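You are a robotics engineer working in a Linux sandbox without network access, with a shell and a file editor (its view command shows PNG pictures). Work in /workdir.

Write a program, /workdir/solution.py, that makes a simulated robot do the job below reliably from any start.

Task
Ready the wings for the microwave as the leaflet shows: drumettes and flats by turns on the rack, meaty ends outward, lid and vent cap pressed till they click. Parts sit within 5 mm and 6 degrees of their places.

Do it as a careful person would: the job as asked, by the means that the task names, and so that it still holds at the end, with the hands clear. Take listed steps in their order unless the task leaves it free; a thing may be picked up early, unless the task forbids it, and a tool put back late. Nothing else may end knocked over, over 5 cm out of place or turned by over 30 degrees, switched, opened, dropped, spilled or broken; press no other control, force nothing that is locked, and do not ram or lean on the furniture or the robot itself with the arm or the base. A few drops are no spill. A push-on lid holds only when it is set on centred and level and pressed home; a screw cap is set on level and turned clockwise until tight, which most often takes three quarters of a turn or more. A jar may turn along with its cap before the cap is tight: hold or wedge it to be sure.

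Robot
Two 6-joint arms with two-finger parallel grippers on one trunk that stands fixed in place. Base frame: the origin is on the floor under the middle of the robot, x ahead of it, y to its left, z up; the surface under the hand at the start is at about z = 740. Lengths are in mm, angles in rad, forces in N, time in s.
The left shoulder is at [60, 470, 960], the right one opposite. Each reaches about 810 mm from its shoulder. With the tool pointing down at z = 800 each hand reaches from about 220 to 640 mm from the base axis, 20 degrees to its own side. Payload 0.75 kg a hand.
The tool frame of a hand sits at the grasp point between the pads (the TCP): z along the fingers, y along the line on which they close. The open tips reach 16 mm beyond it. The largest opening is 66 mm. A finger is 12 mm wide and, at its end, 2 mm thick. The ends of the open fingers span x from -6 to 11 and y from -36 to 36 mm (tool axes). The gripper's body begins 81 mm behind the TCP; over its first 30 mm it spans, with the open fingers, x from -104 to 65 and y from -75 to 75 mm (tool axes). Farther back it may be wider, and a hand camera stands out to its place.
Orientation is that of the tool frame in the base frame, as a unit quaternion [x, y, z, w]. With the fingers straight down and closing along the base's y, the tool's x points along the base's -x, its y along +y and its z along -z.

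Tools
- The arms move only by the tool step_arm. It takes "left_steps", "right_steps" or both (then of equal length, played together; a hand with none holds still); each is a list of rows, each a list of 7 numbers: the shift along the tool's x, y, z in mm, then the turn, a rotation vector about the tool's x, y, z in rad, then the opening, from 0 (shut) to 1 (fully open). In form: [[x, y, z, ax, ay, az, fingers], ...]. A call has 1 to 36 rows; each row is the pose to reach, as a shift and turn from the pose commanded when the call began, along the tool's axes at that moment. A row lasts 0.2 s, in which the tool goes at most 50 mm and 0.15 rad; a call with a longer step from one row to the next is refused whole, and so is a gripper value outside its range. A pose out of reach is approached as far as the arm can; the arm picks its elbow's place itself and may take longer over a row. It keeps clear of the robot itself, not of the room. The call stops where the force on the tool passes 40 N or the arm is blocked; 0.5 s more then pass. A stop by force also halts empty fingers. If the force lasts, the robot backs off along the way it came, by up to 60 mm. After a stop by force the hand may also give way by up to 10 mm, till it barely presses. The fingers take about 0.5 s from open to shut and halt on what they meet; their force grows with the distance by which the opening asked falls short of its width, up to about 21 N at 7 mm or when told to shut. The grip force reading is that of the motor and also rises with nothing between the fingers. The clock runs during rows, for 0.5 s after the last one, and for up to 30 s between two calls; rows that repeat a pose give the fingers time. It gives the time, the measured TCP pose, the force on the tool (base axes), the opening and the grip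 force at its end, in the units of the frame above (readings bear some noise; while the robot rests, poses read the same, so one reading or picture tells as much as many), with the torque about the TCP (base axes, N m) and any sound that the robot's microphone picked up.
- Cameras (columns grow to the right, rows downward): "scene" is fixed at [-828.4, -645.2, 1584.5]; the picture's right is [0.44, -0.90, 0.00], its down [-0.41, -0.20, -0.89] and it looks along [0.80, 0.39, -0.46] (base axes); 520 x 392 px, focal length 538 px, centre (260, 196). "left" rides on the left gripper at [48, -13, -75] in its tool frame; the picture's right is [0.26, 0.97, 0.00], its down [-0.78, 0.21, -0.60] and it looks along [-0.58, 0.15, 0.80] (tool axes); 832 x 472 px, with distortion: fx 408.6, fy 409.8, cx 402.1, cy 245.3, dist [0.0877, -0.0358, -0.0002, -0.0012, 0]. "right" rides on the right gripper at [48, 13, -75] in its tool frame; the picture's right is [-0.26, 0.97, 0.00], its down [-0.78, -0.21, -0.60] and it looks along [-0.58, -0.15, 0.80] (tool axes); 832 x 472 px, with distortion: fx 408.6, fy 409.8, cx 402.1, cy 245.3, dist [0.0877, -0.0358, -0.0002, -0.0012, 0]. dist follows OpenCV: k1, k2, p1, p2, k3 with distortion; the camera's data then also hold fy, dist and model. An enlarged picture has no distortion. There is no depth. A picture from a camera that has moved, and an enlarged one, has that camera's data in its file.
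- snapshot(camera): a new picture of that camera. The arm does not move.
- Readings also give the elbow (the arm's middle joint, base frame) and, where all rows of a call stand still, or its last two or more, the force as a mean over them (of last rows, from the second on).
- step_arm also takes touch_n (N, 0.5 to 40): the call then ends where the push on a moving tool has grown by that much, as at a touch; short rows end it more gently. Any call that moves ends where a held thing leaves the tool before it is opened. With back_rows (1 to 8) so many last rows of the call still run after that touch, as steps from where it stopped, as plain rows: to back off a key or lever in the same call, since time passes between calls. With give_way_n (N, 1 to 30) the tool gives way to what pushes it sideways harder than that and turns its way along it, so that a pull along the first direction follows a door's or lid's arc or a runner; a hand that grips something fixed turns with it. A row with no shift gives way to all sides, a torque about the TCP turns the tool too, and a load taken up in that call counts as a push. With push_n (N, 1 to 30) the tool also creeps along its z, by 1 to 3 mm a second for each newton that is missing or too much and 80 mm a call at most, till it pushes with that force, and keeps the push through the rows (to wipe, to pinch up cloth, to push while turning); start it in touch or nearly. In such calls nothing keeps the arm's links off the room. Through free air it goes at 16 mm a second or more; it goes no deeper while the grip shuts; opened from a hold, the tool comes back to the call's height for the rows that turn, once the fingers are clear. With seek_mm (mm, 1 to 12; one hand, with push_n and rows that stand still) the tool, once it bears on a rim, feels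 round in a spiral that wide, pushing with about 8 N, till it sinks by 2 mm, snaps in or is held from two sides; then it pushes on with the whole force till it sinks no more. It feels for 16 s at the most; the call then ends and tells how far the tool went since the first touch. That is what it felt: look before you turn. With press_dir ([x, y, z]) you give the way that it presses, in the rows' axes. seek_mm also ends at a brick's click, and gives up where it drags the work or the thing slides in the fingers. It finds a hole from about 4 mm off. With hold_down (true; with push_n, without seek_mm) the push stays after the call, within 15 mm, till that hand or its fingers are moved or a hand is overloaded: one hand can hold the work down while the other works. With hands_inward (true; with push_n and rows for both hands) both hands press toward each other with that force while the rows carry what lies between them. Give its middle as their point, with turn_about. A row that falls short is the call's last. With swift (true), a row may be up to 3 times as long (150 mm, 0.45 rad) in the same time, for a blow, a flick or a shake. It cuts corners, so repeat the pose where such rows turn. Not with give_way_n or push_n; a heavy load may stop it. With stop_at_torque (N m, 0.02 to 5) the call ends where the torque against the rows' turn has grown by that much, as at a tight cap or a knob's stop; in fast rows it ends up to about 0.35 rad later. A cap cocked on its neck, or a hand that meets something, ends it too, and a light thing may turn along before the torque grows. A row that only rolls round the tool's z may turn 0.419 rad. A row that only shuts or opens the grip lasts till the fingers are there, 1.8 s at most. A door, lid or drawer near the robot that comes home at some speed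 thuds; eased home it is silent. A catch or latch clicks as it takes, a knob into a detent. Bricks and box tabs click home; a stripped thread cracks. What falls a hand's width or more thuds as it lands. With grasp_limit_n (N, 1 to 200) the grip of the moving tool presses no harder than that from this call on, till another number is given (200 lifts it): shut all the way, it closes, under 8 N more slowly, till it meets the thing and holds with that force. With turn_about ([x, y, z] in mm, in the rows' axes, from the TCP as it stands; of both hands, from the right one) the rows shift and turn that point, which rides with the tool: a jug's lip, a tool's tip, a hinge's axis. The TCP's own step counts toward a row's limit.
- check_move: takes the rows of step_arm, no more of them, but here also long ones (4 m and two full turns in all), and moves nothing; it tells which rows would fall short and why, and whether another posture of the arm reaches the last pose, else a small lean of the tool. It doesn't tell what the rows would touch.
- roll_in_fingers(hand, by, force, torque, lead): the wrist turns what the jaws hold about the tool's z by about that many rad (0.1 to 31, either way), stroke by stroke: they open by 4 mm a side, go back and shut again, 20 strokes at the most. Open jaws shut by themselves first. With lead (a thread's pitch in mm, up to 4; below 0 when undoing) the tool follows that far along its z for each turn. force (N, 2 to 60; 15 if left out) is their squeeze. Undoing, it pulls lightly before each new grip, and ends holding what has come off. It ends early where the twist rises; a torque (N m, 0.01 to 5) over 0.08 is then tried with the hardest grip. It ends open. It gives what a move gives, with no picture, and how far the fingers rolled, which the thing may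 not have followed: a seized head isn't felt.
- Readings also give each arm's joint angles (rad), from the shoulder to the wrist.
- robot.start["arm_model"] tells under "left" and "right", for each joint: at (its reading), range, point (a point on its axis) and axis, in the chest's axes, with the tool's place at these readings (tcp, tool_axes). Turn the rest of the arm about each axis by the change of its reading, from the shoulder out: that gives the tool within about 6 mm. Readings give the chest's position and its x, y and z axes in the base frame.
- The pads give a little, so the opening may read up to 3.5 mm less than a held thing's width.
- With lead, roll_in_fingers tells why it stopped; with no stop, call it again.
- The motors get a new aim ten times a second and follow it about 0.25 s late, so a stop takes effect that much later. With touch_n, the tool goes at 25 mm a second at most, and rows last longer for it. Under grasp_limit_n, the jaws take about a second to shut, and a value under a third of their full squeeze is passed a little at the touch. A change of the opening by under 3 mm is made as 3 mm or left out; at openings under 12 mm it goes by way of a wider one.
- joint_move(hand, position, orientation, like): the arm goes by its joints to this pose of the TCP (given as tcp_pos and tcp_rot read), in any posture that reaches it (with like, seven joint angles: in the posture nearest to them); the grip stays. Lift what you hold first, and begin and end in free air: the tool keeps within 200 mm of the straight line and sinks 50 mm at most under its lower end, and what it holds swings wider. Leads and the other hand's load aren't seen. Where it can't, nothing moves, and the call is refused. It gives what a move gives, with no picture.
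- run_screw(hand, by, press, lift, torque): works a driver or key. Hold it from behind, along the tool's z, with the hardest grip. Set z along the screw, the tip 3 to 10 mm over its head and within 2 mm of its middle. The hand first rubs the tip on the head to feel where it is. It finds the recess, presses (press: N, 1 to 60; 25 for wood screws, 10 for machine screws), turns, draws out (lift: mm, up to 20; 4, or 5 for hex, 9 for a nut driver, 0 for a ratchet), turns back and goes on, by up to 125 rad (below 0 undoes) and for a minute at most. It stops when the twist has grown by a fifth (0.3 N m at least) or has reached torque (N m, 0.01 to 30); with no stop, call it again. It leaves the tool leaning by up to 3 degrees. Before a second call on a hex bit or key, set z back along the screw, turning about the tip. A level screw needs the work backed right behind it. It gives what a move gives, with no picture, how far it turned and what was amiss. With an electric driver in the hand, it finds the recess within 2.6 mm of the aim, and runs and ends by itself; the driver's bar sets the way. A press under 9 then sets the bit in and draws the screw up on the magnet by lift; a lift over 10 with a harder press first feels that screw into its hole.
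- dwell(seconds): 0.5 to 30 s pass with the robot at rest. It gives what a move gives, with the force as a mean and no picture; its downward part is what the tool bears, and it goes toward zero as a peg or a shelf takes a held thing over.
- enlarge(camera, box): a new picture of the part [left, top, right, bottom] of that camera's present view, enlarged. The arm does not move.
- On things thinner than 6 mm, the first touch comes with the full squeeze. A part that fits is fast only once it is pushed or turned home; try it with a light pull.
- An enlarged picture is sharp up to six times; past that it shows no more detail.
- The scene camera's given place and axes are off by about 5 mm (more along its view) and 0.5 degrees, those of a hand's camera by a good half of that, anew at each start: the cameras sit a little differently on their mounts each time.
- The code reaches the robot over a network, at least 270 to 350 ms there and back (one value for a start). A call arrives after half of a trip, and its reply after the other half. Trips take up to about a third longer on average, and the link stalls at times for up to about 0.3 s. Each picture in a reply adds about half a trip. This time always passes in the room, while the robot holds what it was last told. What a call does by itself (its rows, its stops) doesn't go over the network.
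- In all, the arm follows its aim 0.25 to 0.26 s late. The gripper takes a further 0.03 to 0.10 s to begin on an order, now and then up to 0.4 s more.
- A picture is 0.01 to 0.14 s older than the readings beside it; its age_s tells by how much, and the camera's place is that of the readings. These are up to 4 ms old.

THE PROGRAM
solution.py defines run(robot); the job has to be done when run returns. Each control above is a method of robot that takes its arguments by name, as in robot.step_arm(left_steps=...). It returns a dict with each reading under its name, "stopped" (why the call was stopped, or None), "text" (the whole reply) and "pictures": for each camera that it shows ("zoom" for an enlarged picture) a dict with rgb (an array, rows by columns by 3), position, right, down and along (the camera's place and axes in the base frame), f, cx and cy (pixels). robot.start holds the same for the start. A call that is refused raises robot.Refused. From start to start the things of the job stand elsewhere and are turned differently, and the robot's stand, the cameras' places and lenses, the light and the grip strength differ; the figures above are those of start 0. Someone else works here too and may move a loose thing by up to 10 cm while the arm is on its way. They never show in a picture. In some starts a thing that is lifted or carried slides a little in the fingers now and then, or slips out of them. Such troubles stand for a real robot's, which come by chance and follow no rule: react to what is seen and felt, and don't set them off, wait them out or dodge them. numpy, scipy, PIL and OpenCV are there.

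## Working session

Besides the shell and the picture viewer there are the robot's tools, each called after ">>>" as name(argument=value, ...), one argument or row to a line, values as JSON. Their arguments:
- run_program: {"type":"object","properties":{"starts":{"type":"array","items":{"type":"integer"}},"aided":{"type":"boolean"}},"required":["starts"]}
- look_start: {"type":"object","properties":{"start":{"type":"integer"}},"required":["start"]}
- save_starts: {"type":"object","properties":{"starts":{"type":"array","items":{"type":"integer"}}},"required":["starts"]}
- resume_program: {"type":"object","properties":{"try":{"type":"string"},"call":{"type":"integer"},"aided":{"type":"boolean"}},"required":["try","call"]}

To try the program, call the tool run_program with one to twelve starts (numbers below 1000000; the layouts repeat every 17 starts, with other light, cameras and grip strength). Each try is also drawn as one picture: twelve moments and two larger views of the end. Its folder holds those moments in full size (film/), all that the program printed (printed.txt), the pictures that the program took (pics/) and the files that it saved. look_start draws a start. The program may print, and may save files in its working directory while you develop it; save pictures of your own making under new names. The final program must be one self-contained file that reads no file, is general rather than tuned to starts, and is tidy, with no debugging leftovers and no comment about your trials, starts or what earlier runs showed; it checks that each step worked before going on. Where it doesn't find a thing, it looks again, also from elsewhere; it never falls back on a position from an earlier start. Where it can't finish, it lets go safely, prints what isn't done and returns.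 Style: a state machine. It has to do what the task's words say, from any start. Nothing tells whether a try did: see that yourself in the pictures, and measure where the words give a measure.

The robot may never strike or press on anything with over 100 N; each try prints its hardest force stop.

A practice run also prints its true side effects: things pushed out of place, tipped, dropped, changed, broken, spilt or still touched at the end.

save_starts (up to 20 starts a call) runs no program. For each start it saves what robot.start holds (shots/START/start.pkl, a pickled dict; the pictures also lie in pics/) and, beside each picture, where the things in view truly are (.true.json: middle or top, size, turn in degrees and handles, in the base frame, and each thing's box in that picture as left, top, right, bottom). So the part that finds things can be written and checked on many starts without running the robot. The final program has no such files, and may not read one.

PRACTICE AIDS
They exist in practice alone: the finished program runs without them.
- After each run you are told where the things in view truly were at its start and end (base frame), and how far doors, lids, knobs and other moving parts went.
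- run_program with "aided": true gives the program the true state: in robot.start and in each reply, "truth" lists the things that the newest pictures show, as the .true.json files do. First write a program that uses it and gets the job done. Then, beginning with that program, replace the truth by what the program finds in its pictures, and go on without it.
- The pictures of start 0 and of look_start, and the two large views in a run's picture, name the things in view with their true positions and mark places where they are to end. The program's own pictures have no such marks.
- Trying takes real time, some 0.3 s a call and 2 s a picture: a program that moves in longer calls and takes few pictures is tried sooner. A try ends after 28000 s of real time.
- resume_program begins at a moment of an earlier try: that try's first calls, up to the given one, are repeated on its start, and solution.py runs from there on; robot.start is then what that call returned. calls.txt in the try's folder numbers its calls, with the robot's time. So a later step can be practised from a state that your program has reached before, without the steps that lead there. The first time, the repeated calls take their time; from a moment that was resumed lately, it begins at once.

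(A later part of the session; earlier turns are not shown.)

```bash
cd /workdir; ls; wc -l src/*.py; ls dev; cat dev/mk.sh; cat src/a_geometry.py
```

```text
__pycache__
dev
pics
runs
shots
solution.py
src
start0
  143 src/a_geometry.py
   77 src/b_camera.py
   95 src/c_shapes.py
  148 src/d_parts.py
   82 src/e_wings.py
   70 src/f_calibration.py
  126 src/g_arm.py
  101 src/h_bench.py
  842 total
base.py
bundle.py
c1.py
dv.py
err16.pkl
err16b.pkl
err33.pkl
err33b.pkl
err50.pkl
err50b.pkl
f1.py
g1.py
g2.py
g3.py
g4.py
g5.py
g6.py
k1.py
kin0.py
mesh.pkl
meshpar.pkl
mk.sh
mont.py
o1.py
o2.py
o3.py
o4.py
o5.py
o6.py
o7.py
o8.py
plot.py
s1.py
s2.py
t1.py
t2.py
t3.py
t4.py
t5.py
t6.py
t7.py
u1.py
u2.py
u3.py
vis0.py
w1.py
w2.py
w3.py
w4.py
wrap.py
zooms.pkl
#!/bin/bash
# mk.sh [devfile]: builds solution.py
cd /workdir; cat src/[a-z]_*.py > solution.py
if [ -n "$1" ]; then cat dev/wrap.py dev/$1 >> solution.py; fi
python3 -m py_compile solution.py && wc -l solution.py
"""Assemble the microwave wing platter as its leaflet shows.

Order: dish, rack, sauce pot, lid, drumettes, flats, cover, vent cap.
Lengths are in mm and angles in rad. A pose is a 4 x 4 matrix in the base frame.
"""
import itertools
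from collections import Counter, namedtuple
from dataclasses import dataclass

import cv2
import numpy as np
from scipy.ndimage import map_coordinates
from scipy.optimize import least_squares
from scipy.spatial.transform import Rotation

norm, inv = np.linalg.norm, np.linalg.inv
DEG = np.pi / 180
TABLE = 740.0
FULL_OPENING = 66.0


class Setback(Exception):
    """A step did not work this time."""


def options(*ranges):
    """Every combination of the ranges' values, one array for each range."""
    return np.array(list(itertools.product(*ranges)), float).T


# ---------------------------------------------------------------- poses

def turn(axis, angle):
    """Rotation matrices about the x, y or z axis (0, 1, 2)."""
    i, j = (axis + 1) % 3, (axis + 2) % 3
    m = np.zeros(np.shape(angle) + (3, 3))
    m[..., axis, axis] = 1
    m[..., i, i] = m[..., j, j] = np.cos(angle)
    m[..., j, i] = np.sin(angle)
    m[..., i, j] = -np.sin(angle)
    return m


def frame(rot, pos):
    pose = np.zeros(np.broadcast_shapes(np.shape(rot)[:-2], np.shape(pos)[:-1]) + (4, 4))
    pose[..., :3, :3], pose[..., :3, 3], pose[..., 3, 3] = rot, pos, 1
    return pose


def level(x, y, z, yaw=0.0):
    return frame(turn(2, yaw), [x, y, z])


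def raised(pose, height):
    return level(0, 0, height) @ pose


def nudged(pose, step):
    """The pose shifted by step[:3] and turned about its own origin by step[3:] (base axes)."""
    return frame(Rotation.from_rotvec(step[3:]).as_matrix() @ pose[:3, :3], pose[:3, 3] + step[:3])


def gap(a, b):
    """The step that nudges pose a to pose b."""
    twist = Rotation.from_matrix(b[..., :3, :3] @ np.swapaxes(a[..., :3, :3], -1, -2)).as_rotvec()
    return np.concatenate([b[..., :3, 3] - a[..., :3, 3], twist], axis=-1)


def carry(pose, points):
    return np.asarray(points, float) @ pose[:3, :3].T + pose[:3, 3]


def yaw_of(pose):
    return np.arctan2(pose[1, 0], pose[0, 0])


def tilt_of(pose):
    return np.arccos(min(1.0, pose[2, 2]))


def heading_of(tool):
    """The direction that a hand's camera faces."""
    return np.arctan2(-tool[0, 1], tool[1, 1])


def apart(a, b):
    """The level distance between two poses."""
    return norm(a[..., :2, 3] - b[..., :2, 3], axis=-1)


def wrap(angle, period=2 * np.pi):
    return (angle + period / 2) % period - period / 2


def heading_vector(angle):
    return np.stack([np.cos(angle), np.sin(angle), np.zeros_like(angle)], axis=-1)


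def circle(radius, z, count=48):
    return radius * heading_vector(np.arange(count) * 2 * np.pi / count) + [0, 0, z]


def hand_rotation(heading, tilt=0.0, roll=0.0):
    """Fingers down with the camera facing the heading, then swung toward it by tilt and to its left by roll."""
    return turn(2, heading) @ turn(1, -tilt) @ turn(0, roll) @ np.diag([-1.0, 1.0, -1.0])


class Linkage:
    """Kinematics of an arm. Joints: waist, shoulder, elbow, forearm roll, wrist pitch, wrist roll."""
    LOW = np.array([-2.0, -0.9, 0.36, -1.5, 0.3, -2.95])
    HIGH = np.array([2.0, 1.36, 2.6, 1.5, 2.12, 2.95])
    FLANGE = turn(1, np.pi / 2)

    def __init__(self, start, side):
        model = start["arm_model"][side]
        shoulder, elbow, wrist = np.array(model["point"])[[1, 3, 5]]
        self.shoulder = np.array(start["chest position"]) + shoulder @ np.array(start["chest axes"])
        self.upper, self.fore, self.hand = norm(elbow - shoulder), norm(wrist - elbow), norm(model["tcp"] - wrist)

    def forward(self, joints):
        q = np.moveaxis(joints, -1, 0)
        upper = turn(2, q[0]) @ turn(1, q[1] - np.pi / 2)
        fore = upper @ turn(1, q[2])
        rot = fore @ turn(0, q[3]) @ turn(1, q[4]) @ turn(0, q[5]) @ self.FLANGE
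        wrist = self.shoulder + self.upper * upper[..., 0] + self.fore * fore[..., 0]
        return frame(rot, wrist + self.hand * rot[..., 2])

    def inverse(self, pose):
        """Joint angles for tool poses; out of reach, the elbow comes out straight."""
        x, y, z = np.moveaxis(pose[..., :3, 3] - self.hand * pose[..., :3, 2] - self.shoulder, -1, 0)
        bend = (x * x + y * y + z * z - self.upper ** 2 - self.fore ** 2) / (2 * self.upper * self.fore)
        elbow = np.arccos(np.clip(bend, -1, 1))
        waist = np.arctan2(y, x)
        shoulder = np.arctan2(np.hypot(x, y), z) - np.arctan2(self.fore * np.sin(elbow),
                                                              self.upper + self.fore * np.cos(elbow))
        fore = turn(2, waist) @ turn(1, shoulder + elbow - np.pi / 2)
        m = np.swapaxes(fore, -1, -2) @ pose[..., :3, :3] @ self.FLANGE.T
        return np.stack([waist, shoulder, elbow, np.arctan2(m[..., 1, 0], -m[..., 2, 0]),
                         np.arccos(np.clip(m[..., 0, 0], -1, 1)), np.arctan2(m[..., 0, 1], m[..., 0, 2])], axis=-1)

    def slack(self, joints):
        """How far the nearest joint is from the end of its working range."""
        return np.minimum(joints - self.LOW, self.HIGH - joints).min(axis=-1)
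```

```bash
cd /workdir; cat src/b_camera.py src/c_shapes.py
```

```text
# ---------------------------------------------------------------- pictures

def camera_pose(picture):
    u, _, vt = np.linalg.svd(np.array([picture["right"], picture["down"], picture["along"]], float).T)
    return frame(u @ vt, picture["position"])


def colour_classes(grey, red, warm, green):
    """Maps from -1 to 1 that tell how well each pixel has a named colour."""
    def within(cue, low, high, soft=2):
        return np.clip(np.minimum(cue - low, high - cue) / soft, -1, 1)

    mint = np.minimum(within(green, 6, 22), within(red, -32, -7))
    light = np.median(grey[mint > 0]) if (mint > 0).mean() > 0.03 else 128
    neutral = np.minimum(within(green, -9, 6), within(red, -7, 16))
    meat = within(warm, 27, 200, 4)
    return {"mint": mint,
            "barbecue": np.minimum(meat, within(red, 0.71 * warm, 0.93 * warm)),
            "honey": np.minimum(meat, within(red, 0.42 * warm, 0.71 * warm)),
            "black": np.minimum(neutral, within(grey, 0, 0.85 * light, 5)),
            "white": np.minimum(neutral, within(grey, 0.85 * light, 999, 5)),
            "lime": np.minimum(within(green, 24, 200, 4), within(red, -200, -20, 4)),
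            "scarlet": np.minimum(within(red, 45, 200, 6), within(warm - red, -15, 7, 3)),
            "sauce": np.minimum(within(red, 35, 200, 6), within(warm - red, 5, 40, 3))}


class View:
    """A hand camera's picture, with the camera's pose and a mask of what is hidden."""

    def __init__(self, picture, pose):
        self.pose, self.eye = pose, pose[:3, 3]
        self.focal = np.array([picture["f"], picture.get("fy", picture["f"])])
        self.centre = np.array([picture["cx"], picture["cy"]]) - 0.5
        self.distortion = np.array(picture.get("dist", np.zeros(5)), float)
        self.rgb = picture["rgb"]
        self.hidden = np.zeros(self.rgb.shape[:2], np.uint8)
        r, g, b = np.moveaxis(cv2.GaussianBlur(self.rgb.astype(np.float32), (0, 0), 0.8) + 12, -1, 0)
        total = r + g + b
        self.cues = {"grey": np.sqrt(total) * 6, "red": 200 * (r - g) / total, "warm": 200 * (r - b) / total,
                     "green": 200 * (g - (r + b) / 2) / total}
        self.cues.update(colour_classes(**self.cues))

    def project(self, points):
        x, y, z = np.moveaxis((np.asarray(points, float) - self.eye) @ self.pose[:3, :3], -1, 0)
        x, y = x / np.maximum(z, 1.0), y / np.maximum(z, 1.0)
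        k1, k2, p1, p2, k3 = self.distortion
        r2 = np.minimum(x * x + y * y, 2.2)
        k = 1 + r2 * (k1 + r2 * (k2 + r2 * k3))
        near = r2 < 2.2
        return np.stack([x * k + near * (2 * p1 * x * y + p2 * (r2 + 2 * x * x)),
                         y * k + near * (p1 * (r2 + 2 * y * y) + 2 * p2 * x * y)], -1) * self.focal + self.centre

    def outline(self, points, margin=0):
        """Mask of the convex body that these points span."""
        mask = np.zeros_like(self.hidden)
        ahead = (points - self.eye) @ self.pose[:3, 2] > 5
        if ahead.sum() > 2:
            hull = cv2.convexHull(np.clip(self.project(points[ahead]), -8000, 8000).round().astype(np.int32))
            cv2.fillConvexPoly(mask, hull, 1)
            if margin:
                cv2.polylines(mask, [hull], True, 1, 2 * margin)
        return mask

    def hide(self, points, margin=3):
        self.hidden |= self.outline(points, margin)

    def shows(self, pixels, hidden=None):
        hidden = self.hidden if hidden is None else hidden
        limit = np.array(hidden.shape[::-1]) - 3
        inside = ((pixels > 2) & (pixels < limit)).all(axis=-1)
        index = np.clip(pixels, 0, limit).round().astype(int)
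        return inside & (hidden[index[..., 1], index[..., 0]] == 0)

    def sample(self, cue, pixels):
        return map_coordinates(self.cues[cue], [pixels[..., 1], pixels[..., 0]], order=1, mode="nearest")


# ---------------------------------------------------------------- fitting edges to a picture

# An edge is a set of points with their tangents, the way across it, and how colour cues change that way
# (1: rises, -1: falls, 0: either).
Edge = namedtuple("Edge", "points along across cues")
Fit = namedtuple("Fit", "pose covariance share count")


def ring_edge(eye, radius, z, side=None, **cues):
    """A level circle; side keeps only the half that is 'near' to or 'far' from the eye."""
    out = circle(1, 0, int(np.clip(2 * radius, 24, 140)))
    points = radius * out + [0, 0, z]
    facing = (out * (eye - points)).sum(axis=1) / norm(eye - points, axis=1)
    keep = {None: facing < 2, "near": facing > 0.08, "far": facing < 0}[side]
    return Edge(points[keep], np.cross([0, 0, 1], out[keep]), out[keep], cues)


def wall_edge(eye, radius, bottom, top, **cues):
    """The two outlines of an upright cylinder."""
    spread = np.arccos(min(1.0, radius / max(1.0, norm(eye[:2]))))
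    heights = np.linspace(bottom, top, 12)[1:-1] if spread > 0.5 else np.zeros(0)
    out = heading_vector(np.arctan2(eye[1], eye[0]) + np.repeat([-spread, spread], len(heights)))
    up = np.tile([0.0, 0, 1], (len(out), 1))
    return Edge(radius * out + up * np.tile(heights, 2)[:, None], up, out, cues)


def body_edge(eye, mesh):
    """The outline of a wing, given as a stack of cross-sections."""
    middle = mesh.mean(axis=(0, 1))
    distance = norm(middle - eye)
    ahead = (middle - eye) / distance
    plane = np.linalg.svd(ahead[None])[2][1:]
    depth = (mesh - eye) @ ahead
    flat = (mesh - eye) @ plane.T * (4 * distance / np.maximum(depth, 20))[..., None] + 300
    mask = np.zeros((600, 600), np.uint8)
    for pair in zip(flat, flat[1:]):
        cv2.fillConvexPoly(mask, cv2.convexHull(np.vstack(pair).round().astype(np.int32)), 1)
    line = cv2.findContours(mask, cv2.RETR_EXTERNAL, cv2.CHAIN_APPROX_NONE)[0][0][:, 0].astype(float)
    tangent = (np.roll(line, -7, axis=0) - np.roll(line, 7, axis=0))[::9]
    tangent /= norm(tangent, axis=1, keepdims=True) + 1e-9
    nearest = np.argmin(norm(line[::9, None] - flat.reshape(-1, 2), axis=-1), axis=1)
    points = eye + (ahead + (line[::9] - 300) @ plane / (4 * distance)) * depth.ravel()[nearest, None]
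    return Edge(points, tangent @ plane, (tangent[:, ::-1] * [-1, 1]) @ plane, {"warm": -1, "grey": 0})


def trace(view, pose, edges, reach, hidden):
    """Search across each edge for where the picture shows it: points, normals, found pixels, and which were found."""
    steps = np.arange(-reach - 1, reach + 1.01, 0.5)
    results = []
    for edge in edges:
        points = carry(pose, edge.points)
        pixels = view.project(points)
        keep = view.shows(pixels, hidden)
        points, pixels = points[keep], pixels[keep]
        along = view.project(points + 0.2 * edge.along[keep] @ pose[:3, :3].T) - pixels
        along /= norm(along, axis=1, keepdims=True) + 1e-9
        normal = along[:, ::-1] * [1, -1]
        across = view.project(points + 0.2 * edge.across[keep] @ pose[:3, :3].T) - pixels
        normal *= np.where((across * normal).sum(axis=1) < 0, -1, 1)[:, None]
        line = pixels[:, None] + steps[:, None] * normal[:, None]
        slope = 0
        for cue, sign in edge.cues.items():
            profile = sum(view.sample(cue, line + k * along[:, None]) for k in (-1.5, 0, 1.5)) / 3
            change = profile[:, 2:] - profile[:, :-2]
            slope += sign * change if sign else abs(change)
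        best = 1 + np.argmax(slope[:, 1:-1] / (1 + (steps[2:-2] / reach) ** 2), axis=1)
        before, peak, after = (slope[np.arange(len(best)), best + k] for k in (-1, 0, 1))
        between = np.clip(0.25 * (before - after) / np.minimum(before - 2 * peak + after, -1e-6), -0.5, 0.5)
        found = pixels + (steps[best + 1] + between)[:, None] * normal
        good = (peak > 1.2) & (peak >= 0.97 * np.maximum(before, after)) & view.shows(found, hidden)
        results.append((edge.points[keep], normal, found, good))
    return [np.concatenate(column) for column in zip(*results)]


def fit_edges(view, edges_from, pose, guess, spread, reaches, hidden, grain):
    """Refine a pose till the part's edges lie on the picture's. spread: how far it may lie from the guess."""
    prior = np.diag(1 / np.asarray(spread, float) ** 2)
    for reach in reaches:
        local, normal, found, good = trace(view, pose, edges_from(carry(inv(pose), view.eye)), reach, hidden)
        for _ in range(4):
            points = carry(pose, local)
            pixels = view.project(points)
            miss = ((found - pixels) * normal).sum(axis=1)
            slope = np.stack([((view.project(points + 0.1 * e) - pixels) * normal).sum(axis=1) * 10
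                              for e in np.eye(3)], axis=1)
            jacobian = np.hstack([slope, np.cross(points - pose[:3, 3], slope)])
            scale = max(0.6 * grain, reach / 4)
            weight = good / (scale ** 2 + miss ** 2) / (1 + good.sum() / 60)
            information = jacobian.T @ (weight[:, None] * jacobian)
            pose = nudged(pose, np.linalg.solve(information + prior,
                                                jacobian.T @ (weight * miss) - prior @ gap(guess, pose)))
    count = int((good & (abs(miss) < 1.2 * grain)).sum())
    return Fit(pose, inv(information + prior), count / max(1, len(good)), count)
```

```bash
cd /workdir; cat src/d_parts.py src/e_wings.py
```

```text
# ---------------------------------------------------------------- the parts

def rack_ribs(offset=0.0):
    """Points along the rack's slats and rails, shifted across them by offset half widths, and that direction."""
    bay, slat, side = options(range(8), range(7), (-12, 0, 12))
    out = heading_vector(bay * np.pi / 4)
    slats = out * (52 + 9 * slat + 1.5 * offset)[:, None] + np.cross([0, 0, 1], out) * side[:, None] + [0, 0, 3.2]
    bay, radius, side = options(range(8), range(63, 100, 7), (-21.65, 21.65))
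    sideways = heading_vector((bay + 2) * np.pi / 4)
    rails = heading_vector(bay * np.pi / 4) * radius[:, None] + sideways * (side + 0.9 * offset)[:, None] + [0, 0, 11]
    return np.vstack([slats, rails]), np.vstack([out, sideways])


def rack_pattern(view, pose, hidden):
    pixels = [view.project(carry(pose, rack_ribs(offset)[0])) for offset in (0, -3, 3)]
    rib, before, after = (view.sample("grey", p) for p in pixels)
    return (np.clip(rib - np.maximum(before, after), -2, 4) * view.shows(pixels[0], hidden)).sum()


def cap_pattern(view, pose, hidden):
    pixels = view.project(carry(pose, circle(12.3, 17, 8)))
    return (np.maximum(0, 50 - view.sample("red", pixels)) * view.shows(pixels, hidden)).sum()


def dish_edges(eye):
    return [ring_edge(eye, 123, 30, "far", green=1), ring_edge(eye, 123, 30, "near", grey=-1)]


def rack_outline(eye):
    return [ring_edge(eye, 112, 3, "far", grey=1), ring_edge(eye, 112, 0, "near", grey=1)]


def rack_edges(eye):
    ribs = [(*rack_ribs(side), -side) for side in (-1, 1)]
    return rack_outline(eye) + [Edge(points, np.cross([0, 0, 1], out), out, {"grey": sign})
                                for points, out, sign in ribs]


def pot_edges(eye):
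    return [ring_edge(eye, 23, 48, grey=-1), ring_edge(eye, 20, 48, red=-1)]


def lid_edges(eye):
    return [ring_edge(eye, 26.5, 9, "far", green=-1), ring_edge(eye, 26.5, 0, "near", green=-1),
            wall_edge(eye, 26.5, 0, 9, green=-1)]


def cap_outline(eye):
    return [ring_edge(eye, 23, 15, "far", red=-1), ring_edge(eye, 23, 0, "near", red=-1),
            wall_edge(eye, 23, 0, 15, red=-1)]


def cap_edges(eye):
    out = np.tile(circle(1, 0, 6), (8, 1))
    holes = np.repeat(circle(12.3, 17, 8), 6, axis=0) + 2.3 * out
    return cap_outline(eye) + [Edge(holes, np.cross([0, 0, 1], out), out, {"red": 1})]


def cover_edges(eye):
    return [ring_edge(eye, 129.8, 0, "near", green=1), ring_edge(eye, 129.8, 11.5, "far", green=1),
            ring_edge(eye, 19.1, 94.4, "far", green=1, grey=-1), ring_edge(eye, 19.1, 70, "near", green=1, grey=-1),
            wall_edge(eye, 19.1, 70, 94, green=1, grey=-1), ring_edge(eye, 12, 94.4, grey=1)]


@dataclass(eq=False)
class Part:
    """A kind of thing: how it looks, how it is held and where it belongs. Its origin is the middle of its foot."""
    name: str
    radius: float
    height: float
    edges: object  # gives the edges that show from an eye
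    stencil: tuple = ()  # rings in which it shows a colour: (colour, weight, inner radius, outer radius, height)
    seated_stencil: tuple = ()  # the same on the platter, where that differs
    outline: object = None  # the edges that do not depend on how it is turned, where these are not all
    pattern: object = None  # tells how well its eightfold pattern lies on a picture
    roughness: float = 0.25
    handle: float = 0.0  # where along its x it is held
    width: float = 0.0  # across the handle
    tips: float = 0.0  # height of the fingertips that hold it
    lean: float = 0.0  # the most that the hand may tilt on it
    seat: float = TABLE  # height of its foot in the finished platter
    entry: float = 0.0  # how far above the seat it enters what takes it


DISH = Part("dish", 123, 30, dish_edges,
            (("mint", -1, 0, 112, 30), ("white", 1, 100, 118, 30), ("mint", 2, 130, 146, 30)))
RACK = Part("rack", 112, 24, rack_edges, (("black", 1, 0, 104, 3), ("black", -1, 118, 130, 3)),
            (("mint", -1, 0, 112, 25), ("black", 1, 30, 104, 3), ("white", 1, 116, 122, 25), ("mint", 2, 130, 146, 25)),
            rack_outline, rack_pattern, width=54, tips=8, lean=43 * DEG, seat=TABLE + 5, entry=25)
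POT = Part("pot", 23, 48, pot_edges, (("sauce", 2, 0, 12, 38), ("white", 1, 20, 24, 48), ("sauce", -1, 27, 40, 38)),
           width=46, tips=28, lean=30 * DEG, seat=TABLE + 9, entry=20)
LID = Part("lid", 26.5, 23, lid_edges, (("lime", 1, 0, 24, 10), ("lime", -1, 32, 42, 10)),
           width=18, tips=11.5, lean=25 * DEG, seat=TABLE + 50, entry=7)
COVER = Part("cover", 130, 94, cover_edges,
             (("mint", -2, 120, 127, 5), ("mint", 1, 134, 146, 5), ("mint", 1, 30, 105, 5), ("mint", -1, 11, 18, 94)),
             (("mint", -1, 0, 127, 5), ("mint", 1, 134, 146, 5), ("white", 1, 12, 18, 94)),
             width=38, tips=74, lean=35 * DEG, seat=TABLE + 22, entry=8)
CAP = Part("cap", 23, 17, cap_edges, (("scarlet", 1, 0, 21, 16), ("scarlet", -1, 32, 42, 16)), (),
           cap_outline, cap_pattern, width=46, tips=3, lean=25 * DEG, seat=TABLE + 105, entry=11)


def plan_grid(centre, half, step):
    xs, ys = (c + np.arange(-half, half + 1, step) for c in centre[:2])
    return np.stack([*np.meshgrid(xs, ys, indexing="ij"), np.zeros((len(xs), len(ys)))], axis=-1)


def plan_view(view, cue, grid, z):
    """A cue as seen from straight above at height z; zero where the picture does not show it."""
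    pixels = view.project(grid + [0, 0, z])
    return view.sample(cue, pixels) * view.shows(pixels)


def spot(view, stencil, centre, span, foot):
    """The best few poses within span of the centre at which the picture's colours match a stencil."""
    outer = max(ring[3] for ring in stencil)
    step = 4.0 if outer > 80 else 2.5
    grid = plan_grid(centre, span + outer, step)
    radii = norm(plan_grid((0, 0), step * (outer // step), step), axis=-1)
    score = 0
    for colour, weight, low, high, z in stencil:
        kernel = ((radii >= low) & (radii <= high)).astype(np.float32)
        score += weight * cv2.filter2D(plan_view(view, colour, grid, foot + z), -1, kernel / kernel.sum(),
                                       borderType=cv2.BORDER_CONSTANT)
    score /= sum(abs(ring[1]) for ring in stencil)
    score[norm(grid[..., :2] - centre[:2], axis=-1) > span] = -1
    for _ in range(3):
        best = np.unravel_index(np.argmax(score), score.shape)
        if score[best] < 0.25:
            return
        yield level(*grid[best][:2], foot)
        score[norm(grid - grid[best], axis=-1) < 0.6 * outer] = -1


def fit_part(view, part, guess, spread, hidden=None):
    """Fit a part from a guess that is some millimetres off."""
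    pixels_per_mm = view.focal[0] / norm(guess[:3, 3] - view.eye)
    grain = max(1.0, part.roughness * pixels_per_mm / 1.2)
    wide = np.clip(2.0 * max(spread[:3]) * pixels_per_mm, 5, 22)
    pose = fit_edges(view, part.outline or part.edges, guess, guess, spread, (wide, wide / 2, 3 * grain),
                     hidden, grain).pose
    if part.pattern:
        turns = [level(0, 0, 0, yaw) for yaw in np.arange(-22.5, 22.5, 0.75) * DEG]
        scores = np.array([part.pattern(view, pose @ trial, hidden) for trial in turns])
        best = turns[np.argmax(sum(np.roll(scores, k) * (5 - abs(k)) for k in range(-4, 5)))]
        pose, guess = pose @ best, guess @ best
    return fit_edges(view, part.edges, pose, guess, spread, grain * np.array([2.5, 2, 2]), hidden, grain)


# ---------------------------------------------------------------- the wings' shapes

def wing_mesh(table):
    """Each line is a cross-section: its x, the height of its middle, and its radius at every 30 degrees."""
    rows = np.array(table.split(), float).reshape(-1, 14)
    spokes = np.roll(circle(1, 0, 12), 1, axis=1)
    return np.insert(rows[:, :2], 1, 0, axis=1)[:, None] + rows[:, 2:, None] * spokes


# The meaty end of a wing lies at -x; its origin is on the surface under its middle.
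DRUMETTE_MESH = wing_mesh("""
    -35.9 14.0  3.2  1.6  1.0  1.0  1.0  1.8  3.5  5.5  7.0  7.9  7.4  5.5
    -34.9 14.2  6.5  4.9  4.2  4.0  4.4  5.7  7.4  9.1 10.1 11.5 11.2  9.3
    -32.5 14.7  9.3  8.6  8.5  7.9  8.2  9.4 11.4 13.4 13.0 13.9 13.8 11.5
    -29.0 15.4 14.5 14.5 13.4 12.3 12.5 12.3 13.8 15.5 15.7 15.3 15.4 14.8
    -24.0 16.3 16.5 15.8 15.3 15.0 15.4 14.3 14.7 16.7 16.7 16.3 18.5 18.7
    -18.0 16.7 16.8 16.7 16.7 17.2 17.3 16.3 16.1 17.2 16.9 16.7 19.5 19.8
    -12.0 15.8 16.6 16.8 17.1 18.0 18.4 17.1 16.7 17.4 16.7 15.8 17.2 17.4
     -6.0 14.9 14.7 15.8 15.5 16.2 16.6 15.4 15.4 16.4 15.9 14.9 16.2 16.1
      0.0 14.0 12.6 12.9 13.4 14.0 14.2 13.0 12.2 13.3 13.2 14.0 15.1 14.0
      6.0 12.8  9.9  9.8 10.1 10.7 11.3 10.8 10.6 10.8 10.7 11.2 11.7 11.0
     12.0 11.6  8.5  8.5  7.6  7.4  8.2  8.8  8.9  8.6  8.6  9.3 10.0  9.5
     18.0 10.4  6.5  6.6  6.4  6.6  6.8  7.0  8.1  8.1  8.0  8.9  9.4  8.1
     24.0 10.0  7.0  7.6  8.5  8.8  7.7  6.9  7.1  7.9  8.6  9.1  8.7  8.0
     29.0 10.0  9.8 10.8 13.3 13.1 11.7  9.9  9.4 10.2 10.3 10.0 10.4  9.6
     32.5 10.0  8.9  9.9 11.9 12.6 11.7  9.7  9.0  9.7 10.4 10.0 10.4  9.2
     35.1 10.0  6.3  6.6  7.6  8.7  8.6  8.0  7.1  7.8  8.9 10.0  9.5  7.7
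     36.1 10.0  4.2  3.8  4.1  4.3  4.6  5.0  4.7  4.8  6.0  7.0  6.7  5.4""")
FLAT_MESH = wing_mesh("""
    -36.8  9.0  1.3  1.0  1.0  1.6  2.9  4.8  6.9  6.7  5.9  5.2  3.9  2.4
    -35.5  9.2  4.4  4.0  3.9  4.2  5.2  7.0  8.4  8.1  8.0  7.8  6.9  5.7
    -32.8  9.9  8.4  7.8  7.5  7.4  7.4  7.9  9.2  9.3  9.2  9.5  9.5  9.1
    -29.0 10.9 10.5 10.7 10.6 10.3  9.8  9.5 11.2 11.9 11.2 10.9 11.2 10.8
    -24.0 12.1 12.9 14.1 13.1 12.7 12.0 11.3 12.7 14.0 13.4 12.1 11.9 11.4
    -18.0 13.2 15.2 15.7 15.5 15.0 14.4 13.4 14.5 15.5 14.8 13.2 13.5 14.0
    -12.0 13.8 16.5 16.8 16.4 15.7 15.1 14.6 15.6 15.6 14.5 13.8 15.0 15.7
     -6.0 14.4 16.2 16.9 16.6 16.0 15.6 15.5 16.3 15.7 14.6 14.4 15.1 15.7
      0.0 15.0 15.9 16.6 17.0 16.2 15.4 16.5 16.6 14.8 14.4 15.0 15.9 16.3
      6.0 14.7 15.5 15.9 16.7 15.8 14.9 16.2 15.5 14.2 14.0 14.7 16.8 17.0
     12.0 14.4 15.0 13.8 13.7 14.1 13.9 13.5 14.8 14.9 14.4 14.4 16.5 15.8
     18.0 14.1 15.7 13.6 12.4 12.0 11.7 12.2 14.7 15.2 14.6 14.1 15.3 15.8
     24.0 13.3 13.5 12.5 11.7 11.2 11.1 11.8 14.0 14.7 14.4 13.3 13.7 13.9
     29.0 12.4 11.3 10.6 10.7 10.2  9.8 10.6 12.2 13.7 13.7 12.4 12.3 12.3
     32.2 11.7  9.2  8.3  8.0  7.5  6.8  7.8 10.0 12.2 12.3 11.7 11.3 10.4
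     34.3 11.2  6.4  5.0  4.1  3.6  3.6  4.4  6.3  9.1 10.6 10.8 10.1  8.5
     35.0 11.0  4.1  2.3  1.2  1.0  1.0  1.8  3.4  5.7  7.8  8.9  8.4  6.4""")

WING = dict(roughness=0.7, tips=10.5, seat=TABLE + 8, entry=9)
DRUMETTE = Part("drumette", 37, 34, lambda eye: [body_edge(eye, DRUMETTE_MESH)], handle=-16, width=33, **WING)
FLAT = Part("flat", 37, 31, lambda eye: [body_edge(eye, FLAT_MESH)], handle=-4, width=32, **WING)
MESHES = {DRUMETTE: DRUMETTE_MESH, FLAT: FLAT_MESH}
GLAZES = {DRUMETTE: "barbecue", FLAT: "honey"}
PAN_FLOOR = TABLE + 4

# The wings' places in the frame of the rack.
BAYS = [level(0, 0, 0, k * np.pi / 4) @ level(71, 0, WING["seat"] - RACK.seat, np.pi) for k in range(8)]

# sure: how much better the wing fits the picture than it would the other way round.
Wing = namedtuple("Wing", "kind pose sure")


def wing_guesses(view, kind, centre, span, foot):
    """For each patch of the kind's glaze within span of the centre, the two ways in which a wing may lie there."""
    grid = plan_grid(centre, span + 50, 2.0)
    mask = (plan_view(view, GLAZES[kind], grid, foot + 17) > 0).astype(np.uint8)
    mask = cv2.morphologyEx(mask, cv2.MORPH_OPEN, np.ones((3, 3)))
    count, labels = cv2.connectedComponents(cv2.morphologyEx(mask, cv2.MORPH_CLOSE, np.ones((3, 3))))
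    for label in range(1, count):
        points = grid[labels == label][:, :2]
        middle = points.mean(axis=0)
        if 120 < len(points) < 1000 and norm(middle - centre[:2]) < span + 12:
            axis = np.linalg.eigh(np.cov(points.T))[1][:, 1]
            yield [level(*middle, foot, np.arctan2(way[1], way[0])) @ level(-0.6 * kind.handle, 0, 0)
                   for way in (axis, -axis)]


def fit_wing(view, kind, guesses, hidden):
    worse, better = sorted((fit_part(view, kind, guess, [6, 6, 1.5, 0.03, 0.03, 0.25], hidden) for guess in guesses),
                           key=lambda fit: fit.share)
    return Wing(kind, better.pose, better.share - worse.share) if better.share > 0.5 and better.count > 25 else None
```

```bash
cd /workdir; cat src/f_calibration.py src/g_arm.py src/h_bench.py
```

```text
# ---------------------------------------------------------------- calibration

FINGER = np.array([[-3, 0, 16], [8, 0, 16], [8, 3, 16], [-3, 3, 16], [-30, 0, -56], [-5, 0, -56],
                   [26, 19, -41], [-20, 19, -41], [21, 23, -56]])
KNUCKLE = np.array([[17 + 16 * np.cos(a), y, -57 + 16 * np.sin(a)] for a in np.arange(8) * np.pi / 4 for y in (12, 40)])


class Calibration:
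    """Learns how an arm's readings differ from the truth, from pictures of parts that stand level and still.

    The errors: six joint offsets, the camera's seat (shift, turn) and the shoulder's seat (height, two tilts).
    """
    SPREAD = np.array([1, 2, 2, 4, 2, 4, 3, 3, 3, 0.35, 0.35, 0.35, 3, 0.6, 0.6]) * np.repeat([DEG, 1, DEG, 1, DEG], [6, 3, 3, 1, 2])
    NOISE = np.array([0.4, 0.4, 0.4, 0.1 * DEG, 0.1 * DEG])

    def __init__(self, linkage, mount):
        self.linkage, self.mount = linkage, mount
        self.error = np.zeros(len(self.SPREAD))
        self.doubt = np.diag(self.SPREAD ** 2)
        self.sightings = []

    def base(self, error):
        seat = level(*self.linkage.shoulder)
        return nudged(seat, np.array([0, 0, *error[12:15], 0])) @ inv(seat)

    def tool(self, joints):
        """The tool's true pose at these joint readings."""
        return self.base(self.error) @ self.linkage.forward(joints + self.error[:6])

    def joints(self, tool):
        """The joint readings at which the tool truly has this pose."""
        return self.linkage.inverse(inv(self.base(self.error)) @ tool) - self.error[:6]

    def camera(self, joints, error):
        return self.base(error) @ self.linkage.forward(joints + error[:6]) @ nudged(self.mount, error[6:12])

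    def view(self, picture, opening):
        joints = self.linkage.inverse(camera_pose(picture) @ inv(self.mount))
        view = View(picture, self.camera(joints, self.error))
        view.joints, view.tool = joints, self.tool(joints)
        margin = int(6 + 7 * np.sqrt(np.diag(self.doubt)[6:9].max()))
        for body, side in itertools.product((FINGER, KNUCKLE), (1, -1)):
            view.hide(carry(view.tool, (body + [0, opening / 2, 0]) * [1, side, 1]), margin)
        return view

    def learn(self, view, fit, stay, foot):
        """Add a sighting and solve anew. Sightings with the same stay show one part at one place."""
        weight = np.linalg.cholesky(inv(fit.covariance[:5, :5] + np.diag(self.NOISE ** 2))).T
        self.sightings.append((view.joints, inv(view.pose) @ fit.pose, weight, foot, stay))
        joints, seen, weights, feet = (np.array(column) for column in list(zip(*self.sightings))[:4])
        stays = sorted({s[4] for s in self.sightings})
        member = np.array([[s[4] == stay for stay in stays] for s in self.sightings], float)
        n = len(self.error)

        def misses(x):
            poses = self.camera(joints, x[:n]) @ seen
            miss = np.column_stack([poses[:, :2, 3] - member @ x[n:].reshape(-1, 2), poses[:, 2, 3] - feet,
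                                    -poses[:, 1, 2], poses[:, 0, 2]])
            miss = np.einsum("nij,nj->ni", weights, miss)
            size = (miss ** 2).sum(axis=1, keepdims=True) / 12 + 1e-9
            return np.concatenate([(miss * np.sqrt(np.log1p(size) / size)).ravel(), x[:n] / self.SPREAD])

        places = member.T @ (self.camera(joints, self.error) @ seen)[:, :2, 3] / member.sum(axis=0)[:, None]
        solved = least_squares(misses, np.concatenate([self.error, places.ravel()]), x_scale="jac", ftol=1e-5)
        self.error = solved.x[:n]
        self.doubt = inv(solved.jac.T @ solved.jac)[:n, :n]
        self.misfit = np.sqrt((solved.fun[:-n].reshape(-1, 5) ** 2).mean(axis=1))
        return self.camera(view.joints, self.error) @ seen[-1]


# ---------------------------------------------------------------- moving an arm

class Arm:
    """One arm with its camera. Poses given to it and by it are true ones, as far as its calibration knows."""
    PLAY = np.array([6, 13.5, 10.5, 3, 2.5, 5]) / 1000
    SAG = np.array([0, -18.5, -10, 0, 0, 0]) / 1000

    def __init__(self, robot, side):
        self.robot, self.side = robot, side
        self.linkage = Linkage(robot.start, side)
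        self.take_in(robot.start)
        self.calibration = Calibration(self.linkage, inv(self.reading) @ camera_pose(robot.start["pictures"][side]))
        self.command, self.opening = self.reading, FULL_OPENING
        self.sag, self.in_step = self.SAG.copy(), False

    def take_in(self, reply):
        self.reply = reply
        self.reading = frame(Rotation.from_quat(reply[self.side + "_tcp_rot"]).as_matrix(), reply[self.side + "_tcp_pos"])
        self.joints = self.linkage.inverse(self.reading)
        self.width = min(FULL_OPENING, reply[self.side + "_gripper_width"])
        self.force = np.array(reply.get(self.side + "_mean force", reply[self.side + "_contact_force"]))

    @property
    def tool(self):
        return self.calibration.tool(self.joints)

    def look(self):
        return self.calibration.view(self.robot.snapshot(camera=self.side)["pictures"][self.side], self.width)

    def send(self, commands, **options):
        """Run commanded poses as the rows of one call. False if the call was cut short."""
        steps = inv(self.command) @ np.array(commands)
        rows = np.column_stack([steps[:, :3, 3], Rotation.from_matrix(steps[:, :3, :3]).as_rotvec(),
                                np.full(len(steps), self.opening / FULL_OPENING)])
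        self.take_in(self.robot.step_arm(**{self.side + "_steps": rows.round(6).tolist()}, **options))
        if self.reply["stopped"] or "measured one" in self.reply["text"] or "push_n" in options:
            self.command, self.in_step = self.reading, False
            return not self.reply["stopped"]
        self.command = commands[-1]
        return True

    def get_in_step(self):
        """In free air, give the arm an absolute command, so that later rows start from a known one."""
        if not self.in_step:
            self.command = self.linkage.forward(self.joints + self.SAG)
            self.take_in(self.robot.joint_move(hand=self.side, position=self.command[:3, 3].tolist(),
                                               orientation=Rotation.from_matrix(self.command[:3, :3]).as_quat().tolist()))
            self.sag, self.in_step = self.SAG.copy(), True

    def response(self, command, joints):
        """Where friction and gravity leave the joints under a command."""
        aim = self.linkage.inverse(command) - self.sag
        return np.clip(joints, aim - self.PLAY, aim + self.PLAY)

    def run(self, commands, **options):
        expected = self.joints
        for command in commands:
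            expected = self.response(command, expected)
        done = self.send(commands, **options)
        if done:
            self.sag += 0.8 * (expected - self.joints)
        return done

    def move(self, goal, speed=30.0, straight=True):
        """Go to a pose, easing in and out, each joint led past its friction; speed is in mm a row."""
        start, first, last = self.tool, self.joints, self.calibration.joints(goal)
        step = gap(start, goal)

        def path(shares):
            if straight:
                return self.calibration.joints(np.array([nudged(start, step * s) for s in shares]))
            return first + np.outer(shares, last - first)

        probe = self.linkage.forward(path(np.linspace(0, 1, 13)))
        strides = gap(probe[:-1], probe[1:])
        rows = 12 * 1.5 * max(norm(strides[:, :3], axis=1).max() / speed, norm(strides[:, 3:], axis=1).max() / 0.11)
        t = np.linspace(0, 1, int(rows) + 3)[1:]
        lead, at, aims = np.clip(self.linkage.inverse(self.command) - self.sag - first, -self.PLAY, self.PLAY), first, []
        for joints in path(t * t * (3 - 2 * t)):
            lead = np.clip(lead + 4 * (joints - at), -self.PLAY, self.PLAY)
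            aims.append(joints + self.sag + lead)
            at = joints
        return all(self.run(self.linkage.forward(part)) for part in np.array_split(aims, 1 + len(aims) // 25))

    def shift(self, goal, stride=4.0, point=(0, 0, 0), **options):
        """Bring a point of the tool to a place by rows without a turn, which the arm follows most finely."""
        command, joints, commands = self.command.copy(), self.joints, []
        start = carry(self.tool, point)
        for place in np.linspace(start, goal, int(norm(goal - start) / stride) + 3)[1:]:
            for _ in range(12):
                command[:3, 3] += place - carry(self.calibration.tool(self.response(command, joints)), point)
            joints = self.response(command, joints)
            commands.append(command.copy())
        return all(self.run(part, **options) for part in np.array_split(commands, 1 + len(commands) // 36))

    def grip(self, opening):
        self.opening = opening
        return self.send([self.command] * 3)

    def bearing(self, point):
        return np.arctan2(*(np.asarray(point)[:2] - self.linkage.shoulder[:2])[::-1])

    def strain(self, poses):
        """A cost for poses (last but two axis: poses needed together) that is infinite out of reach."""
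        joints = self.calibration.joints(poses)
        cost = (np.maximum(0, 0.62 - joints[..., 2]) * 4) ** 2 + 0.02 * joints[..., 5] ** 2
        return np.where(self.linkage.slack(joints) > 0, cost, np.inf).max(axis=-1)

    def travel(self, goal, height, speed=42.0):
        """Rise to a height if need be, cross over, and come down to the goal."""
        self.rise(height)
        self.get_in_step()
        above = raised(goal, max(0, height - goal[2, 3]))
        return self.move(above, speed, straight=False) and (height <= goal[2, 3] or self.move(goal, speed / 2))

    def rise(self, height):
        if self.tool[2, 3] < height - 8:
            self.move(raised(self.tool, height - self.tool[2, 3]))

    def vantages(self, target, distance, heading, tilt, roll=0.0):
        """Tool poses from which the camera has the target above the fingertips in its picture."""
        rot = hand_rotation(self.bearing(target) + heading, tilt, roll)
        sight = carry(self.calibration.mount, np.multiply.outer(distance, [0, -0.26, 0.966]))
        return frame(rot, target - np.einsum("...ij,...j->...i", rot, sight))


# ---------------------------------------------------------------- seeing and handling parts

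class Setback(Exception):
    """A step did not work this time."""


CLEAR = TABLE + 150
PAD = np.array([2.0, 0, 7])


def options(*ranges):
    return np.array(list(itertools.product(*ranges)), float).T


def in_the_open(poses, height=CLEAR):
    x, z = poses[..., 0, 3], poses[..., 2, 3]
    return (z > height) & (x > 170) & (x < 660)


class Bench:
    """What the arms know of the things on the table, and how they look at them."""

    def __init__(self, robot):
        self.robot = robot
        self.left, self.right = Arm(robot, "left"), Arm(robot, "right")
        self.places, self.stays, self.new_stay = {}, {}, itertools.count()
        self.feet = {}

    def park(self, arm):
        shoulder = arm.linkage.shoulder
        goal = frame(hand_rotation(0.0), shoulder + [270, -0.1 * shoulder[1], 30])
        if norm(gap(arm.tool, goal)[:3]) > 40:
            arm.travel(goal, CLEAR)

    def use(self, arm):
        self.park(self.right if arm is self.left else self.left)
        return arm

    def look_at(self, arm, target, distance, heading=0.0, tilt=-0.1):
        """Look from the reachable pose that comes nearest to the wished one."""
        distances, headings, tilts = options(distance * np.array([1, 1.15, 1.3, 1.5, 1.8]),
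                                             np.arange(-2.4, 2.41, 0.3), np.arange(-0.4, 0.71, 0.1))
        poses = arm.vantages(np.asarray(target, float), distances, headings, tilts)
        cost = arm.strain(poses[:, None]) + 3 * (distances / distance - 1) + 0.3 * (headings - heading) ** 2 + 3 * (tilts - tilt) ** 2
        cost[~in_the_open(poses)] = np.inf
        if not np.isfinite(cost.min()):
            return None
        arm.travel(poses[np.argmin(cost)], CLEAR)
        return arm.look()

    def sight(self, arm, view, part, near, span):
        """The part's pose if the picture shows it within span of a place. The calibration learns from it."""
        foot = self.feet.get(part, TABLE)
        loose = 1 + 7 * (len(arm.calibration.sightings) < 4)
        for place, _ in spot(view, part.stencil, near, span, foot):
            fit = fit_part(view, part, level(*place), [5 + loose, 5 + loose, 1.5 * loose, 0.008 * loose, 0.008 * loose, 0.05])
            if fit.share > 0.6 and fit.count > 20:
                stay, before = self.stays.get((arm, part), (None, np.full(3, np.inf)))
                if norm(fit.pose[:2, 3] - before[:2]) > 4 + 4 * loose:
                    stay = next(self.new_stay)
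                pose = arm.calibration.learn(view, fit, stay, foot)
                rise = (view.eye - pose[:3, 3] - [0, 0, part.height / 2])
                place = pose[:3, 3] + rise * (foot - pose[2, 3]) / rise[2]
                self.stays[arm, part] = stay, place
                self.places[part] = level(*place, yaw_of(pose))
                return self.places[part]
        return None

    def find(self, arm, part):
        """Look where the part was last seen, then all over the arm's side of the table."""
        distance = 360 if part.radius > 100 else 230
        side = np.sign(arm.linkage.shoulder[1])
        spots = [(x, side * y) for x, y in ((520, 200), (330, 200), (330, 460), (560, 460), (330, -50), (560, -50))]
        for place in [None] + spots:
            if place is not None:
                view = self.look_at(arm, [*place, TABLE], 450)
                if view is None or self.sight(arm, view, part, place, 330) is None:
                    continue
            for heading in (0.0, 0.7) if part in self.places else ():
                near = self.places[part][:3, 3]
                view = self.look_at(arm, near + [0, 0, part.height / 2], distance, heading)
                if view is not None and self.sight(arm, view, part, near, 140) is not None:
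                    return self.places[part]
        raise Setback(f"the {part.name} is not to be seen")

    def calibrate(self, arm, part, count=8):
        """Look at a large part from postures that differ as much as they can."""
        self.find(arm, part)
        distances, headings, tilts, rolls = options((250, 320, 390), np.arange(-1.5, 1.51, 0.25),
                                                    np.arange(-0.4, 0.51, 0.15), (-0.35, 0, 0.35))
        tried = [arm.joints]
        for _ in range(count):
            near = self.places[part][:3, 3]
            poses = arm.vantages(near, distances, headings, tilts, rolls)
            poses = poses[np.isfinite(arm.strain(poses[:, None])) & in_the_open(poses)]
            apart = norm((arm.calibration.joints(poses)[:, None] - tried) * [2, 1, 1, 1, 1, 0.7], axis=-1).min(axis=1)
            arm.travel(poses[np.argmax(apart)], CLEAR)
            tried.append(arm.joints)
            self.sight(arm, arm.look(), part, near, 140)
```

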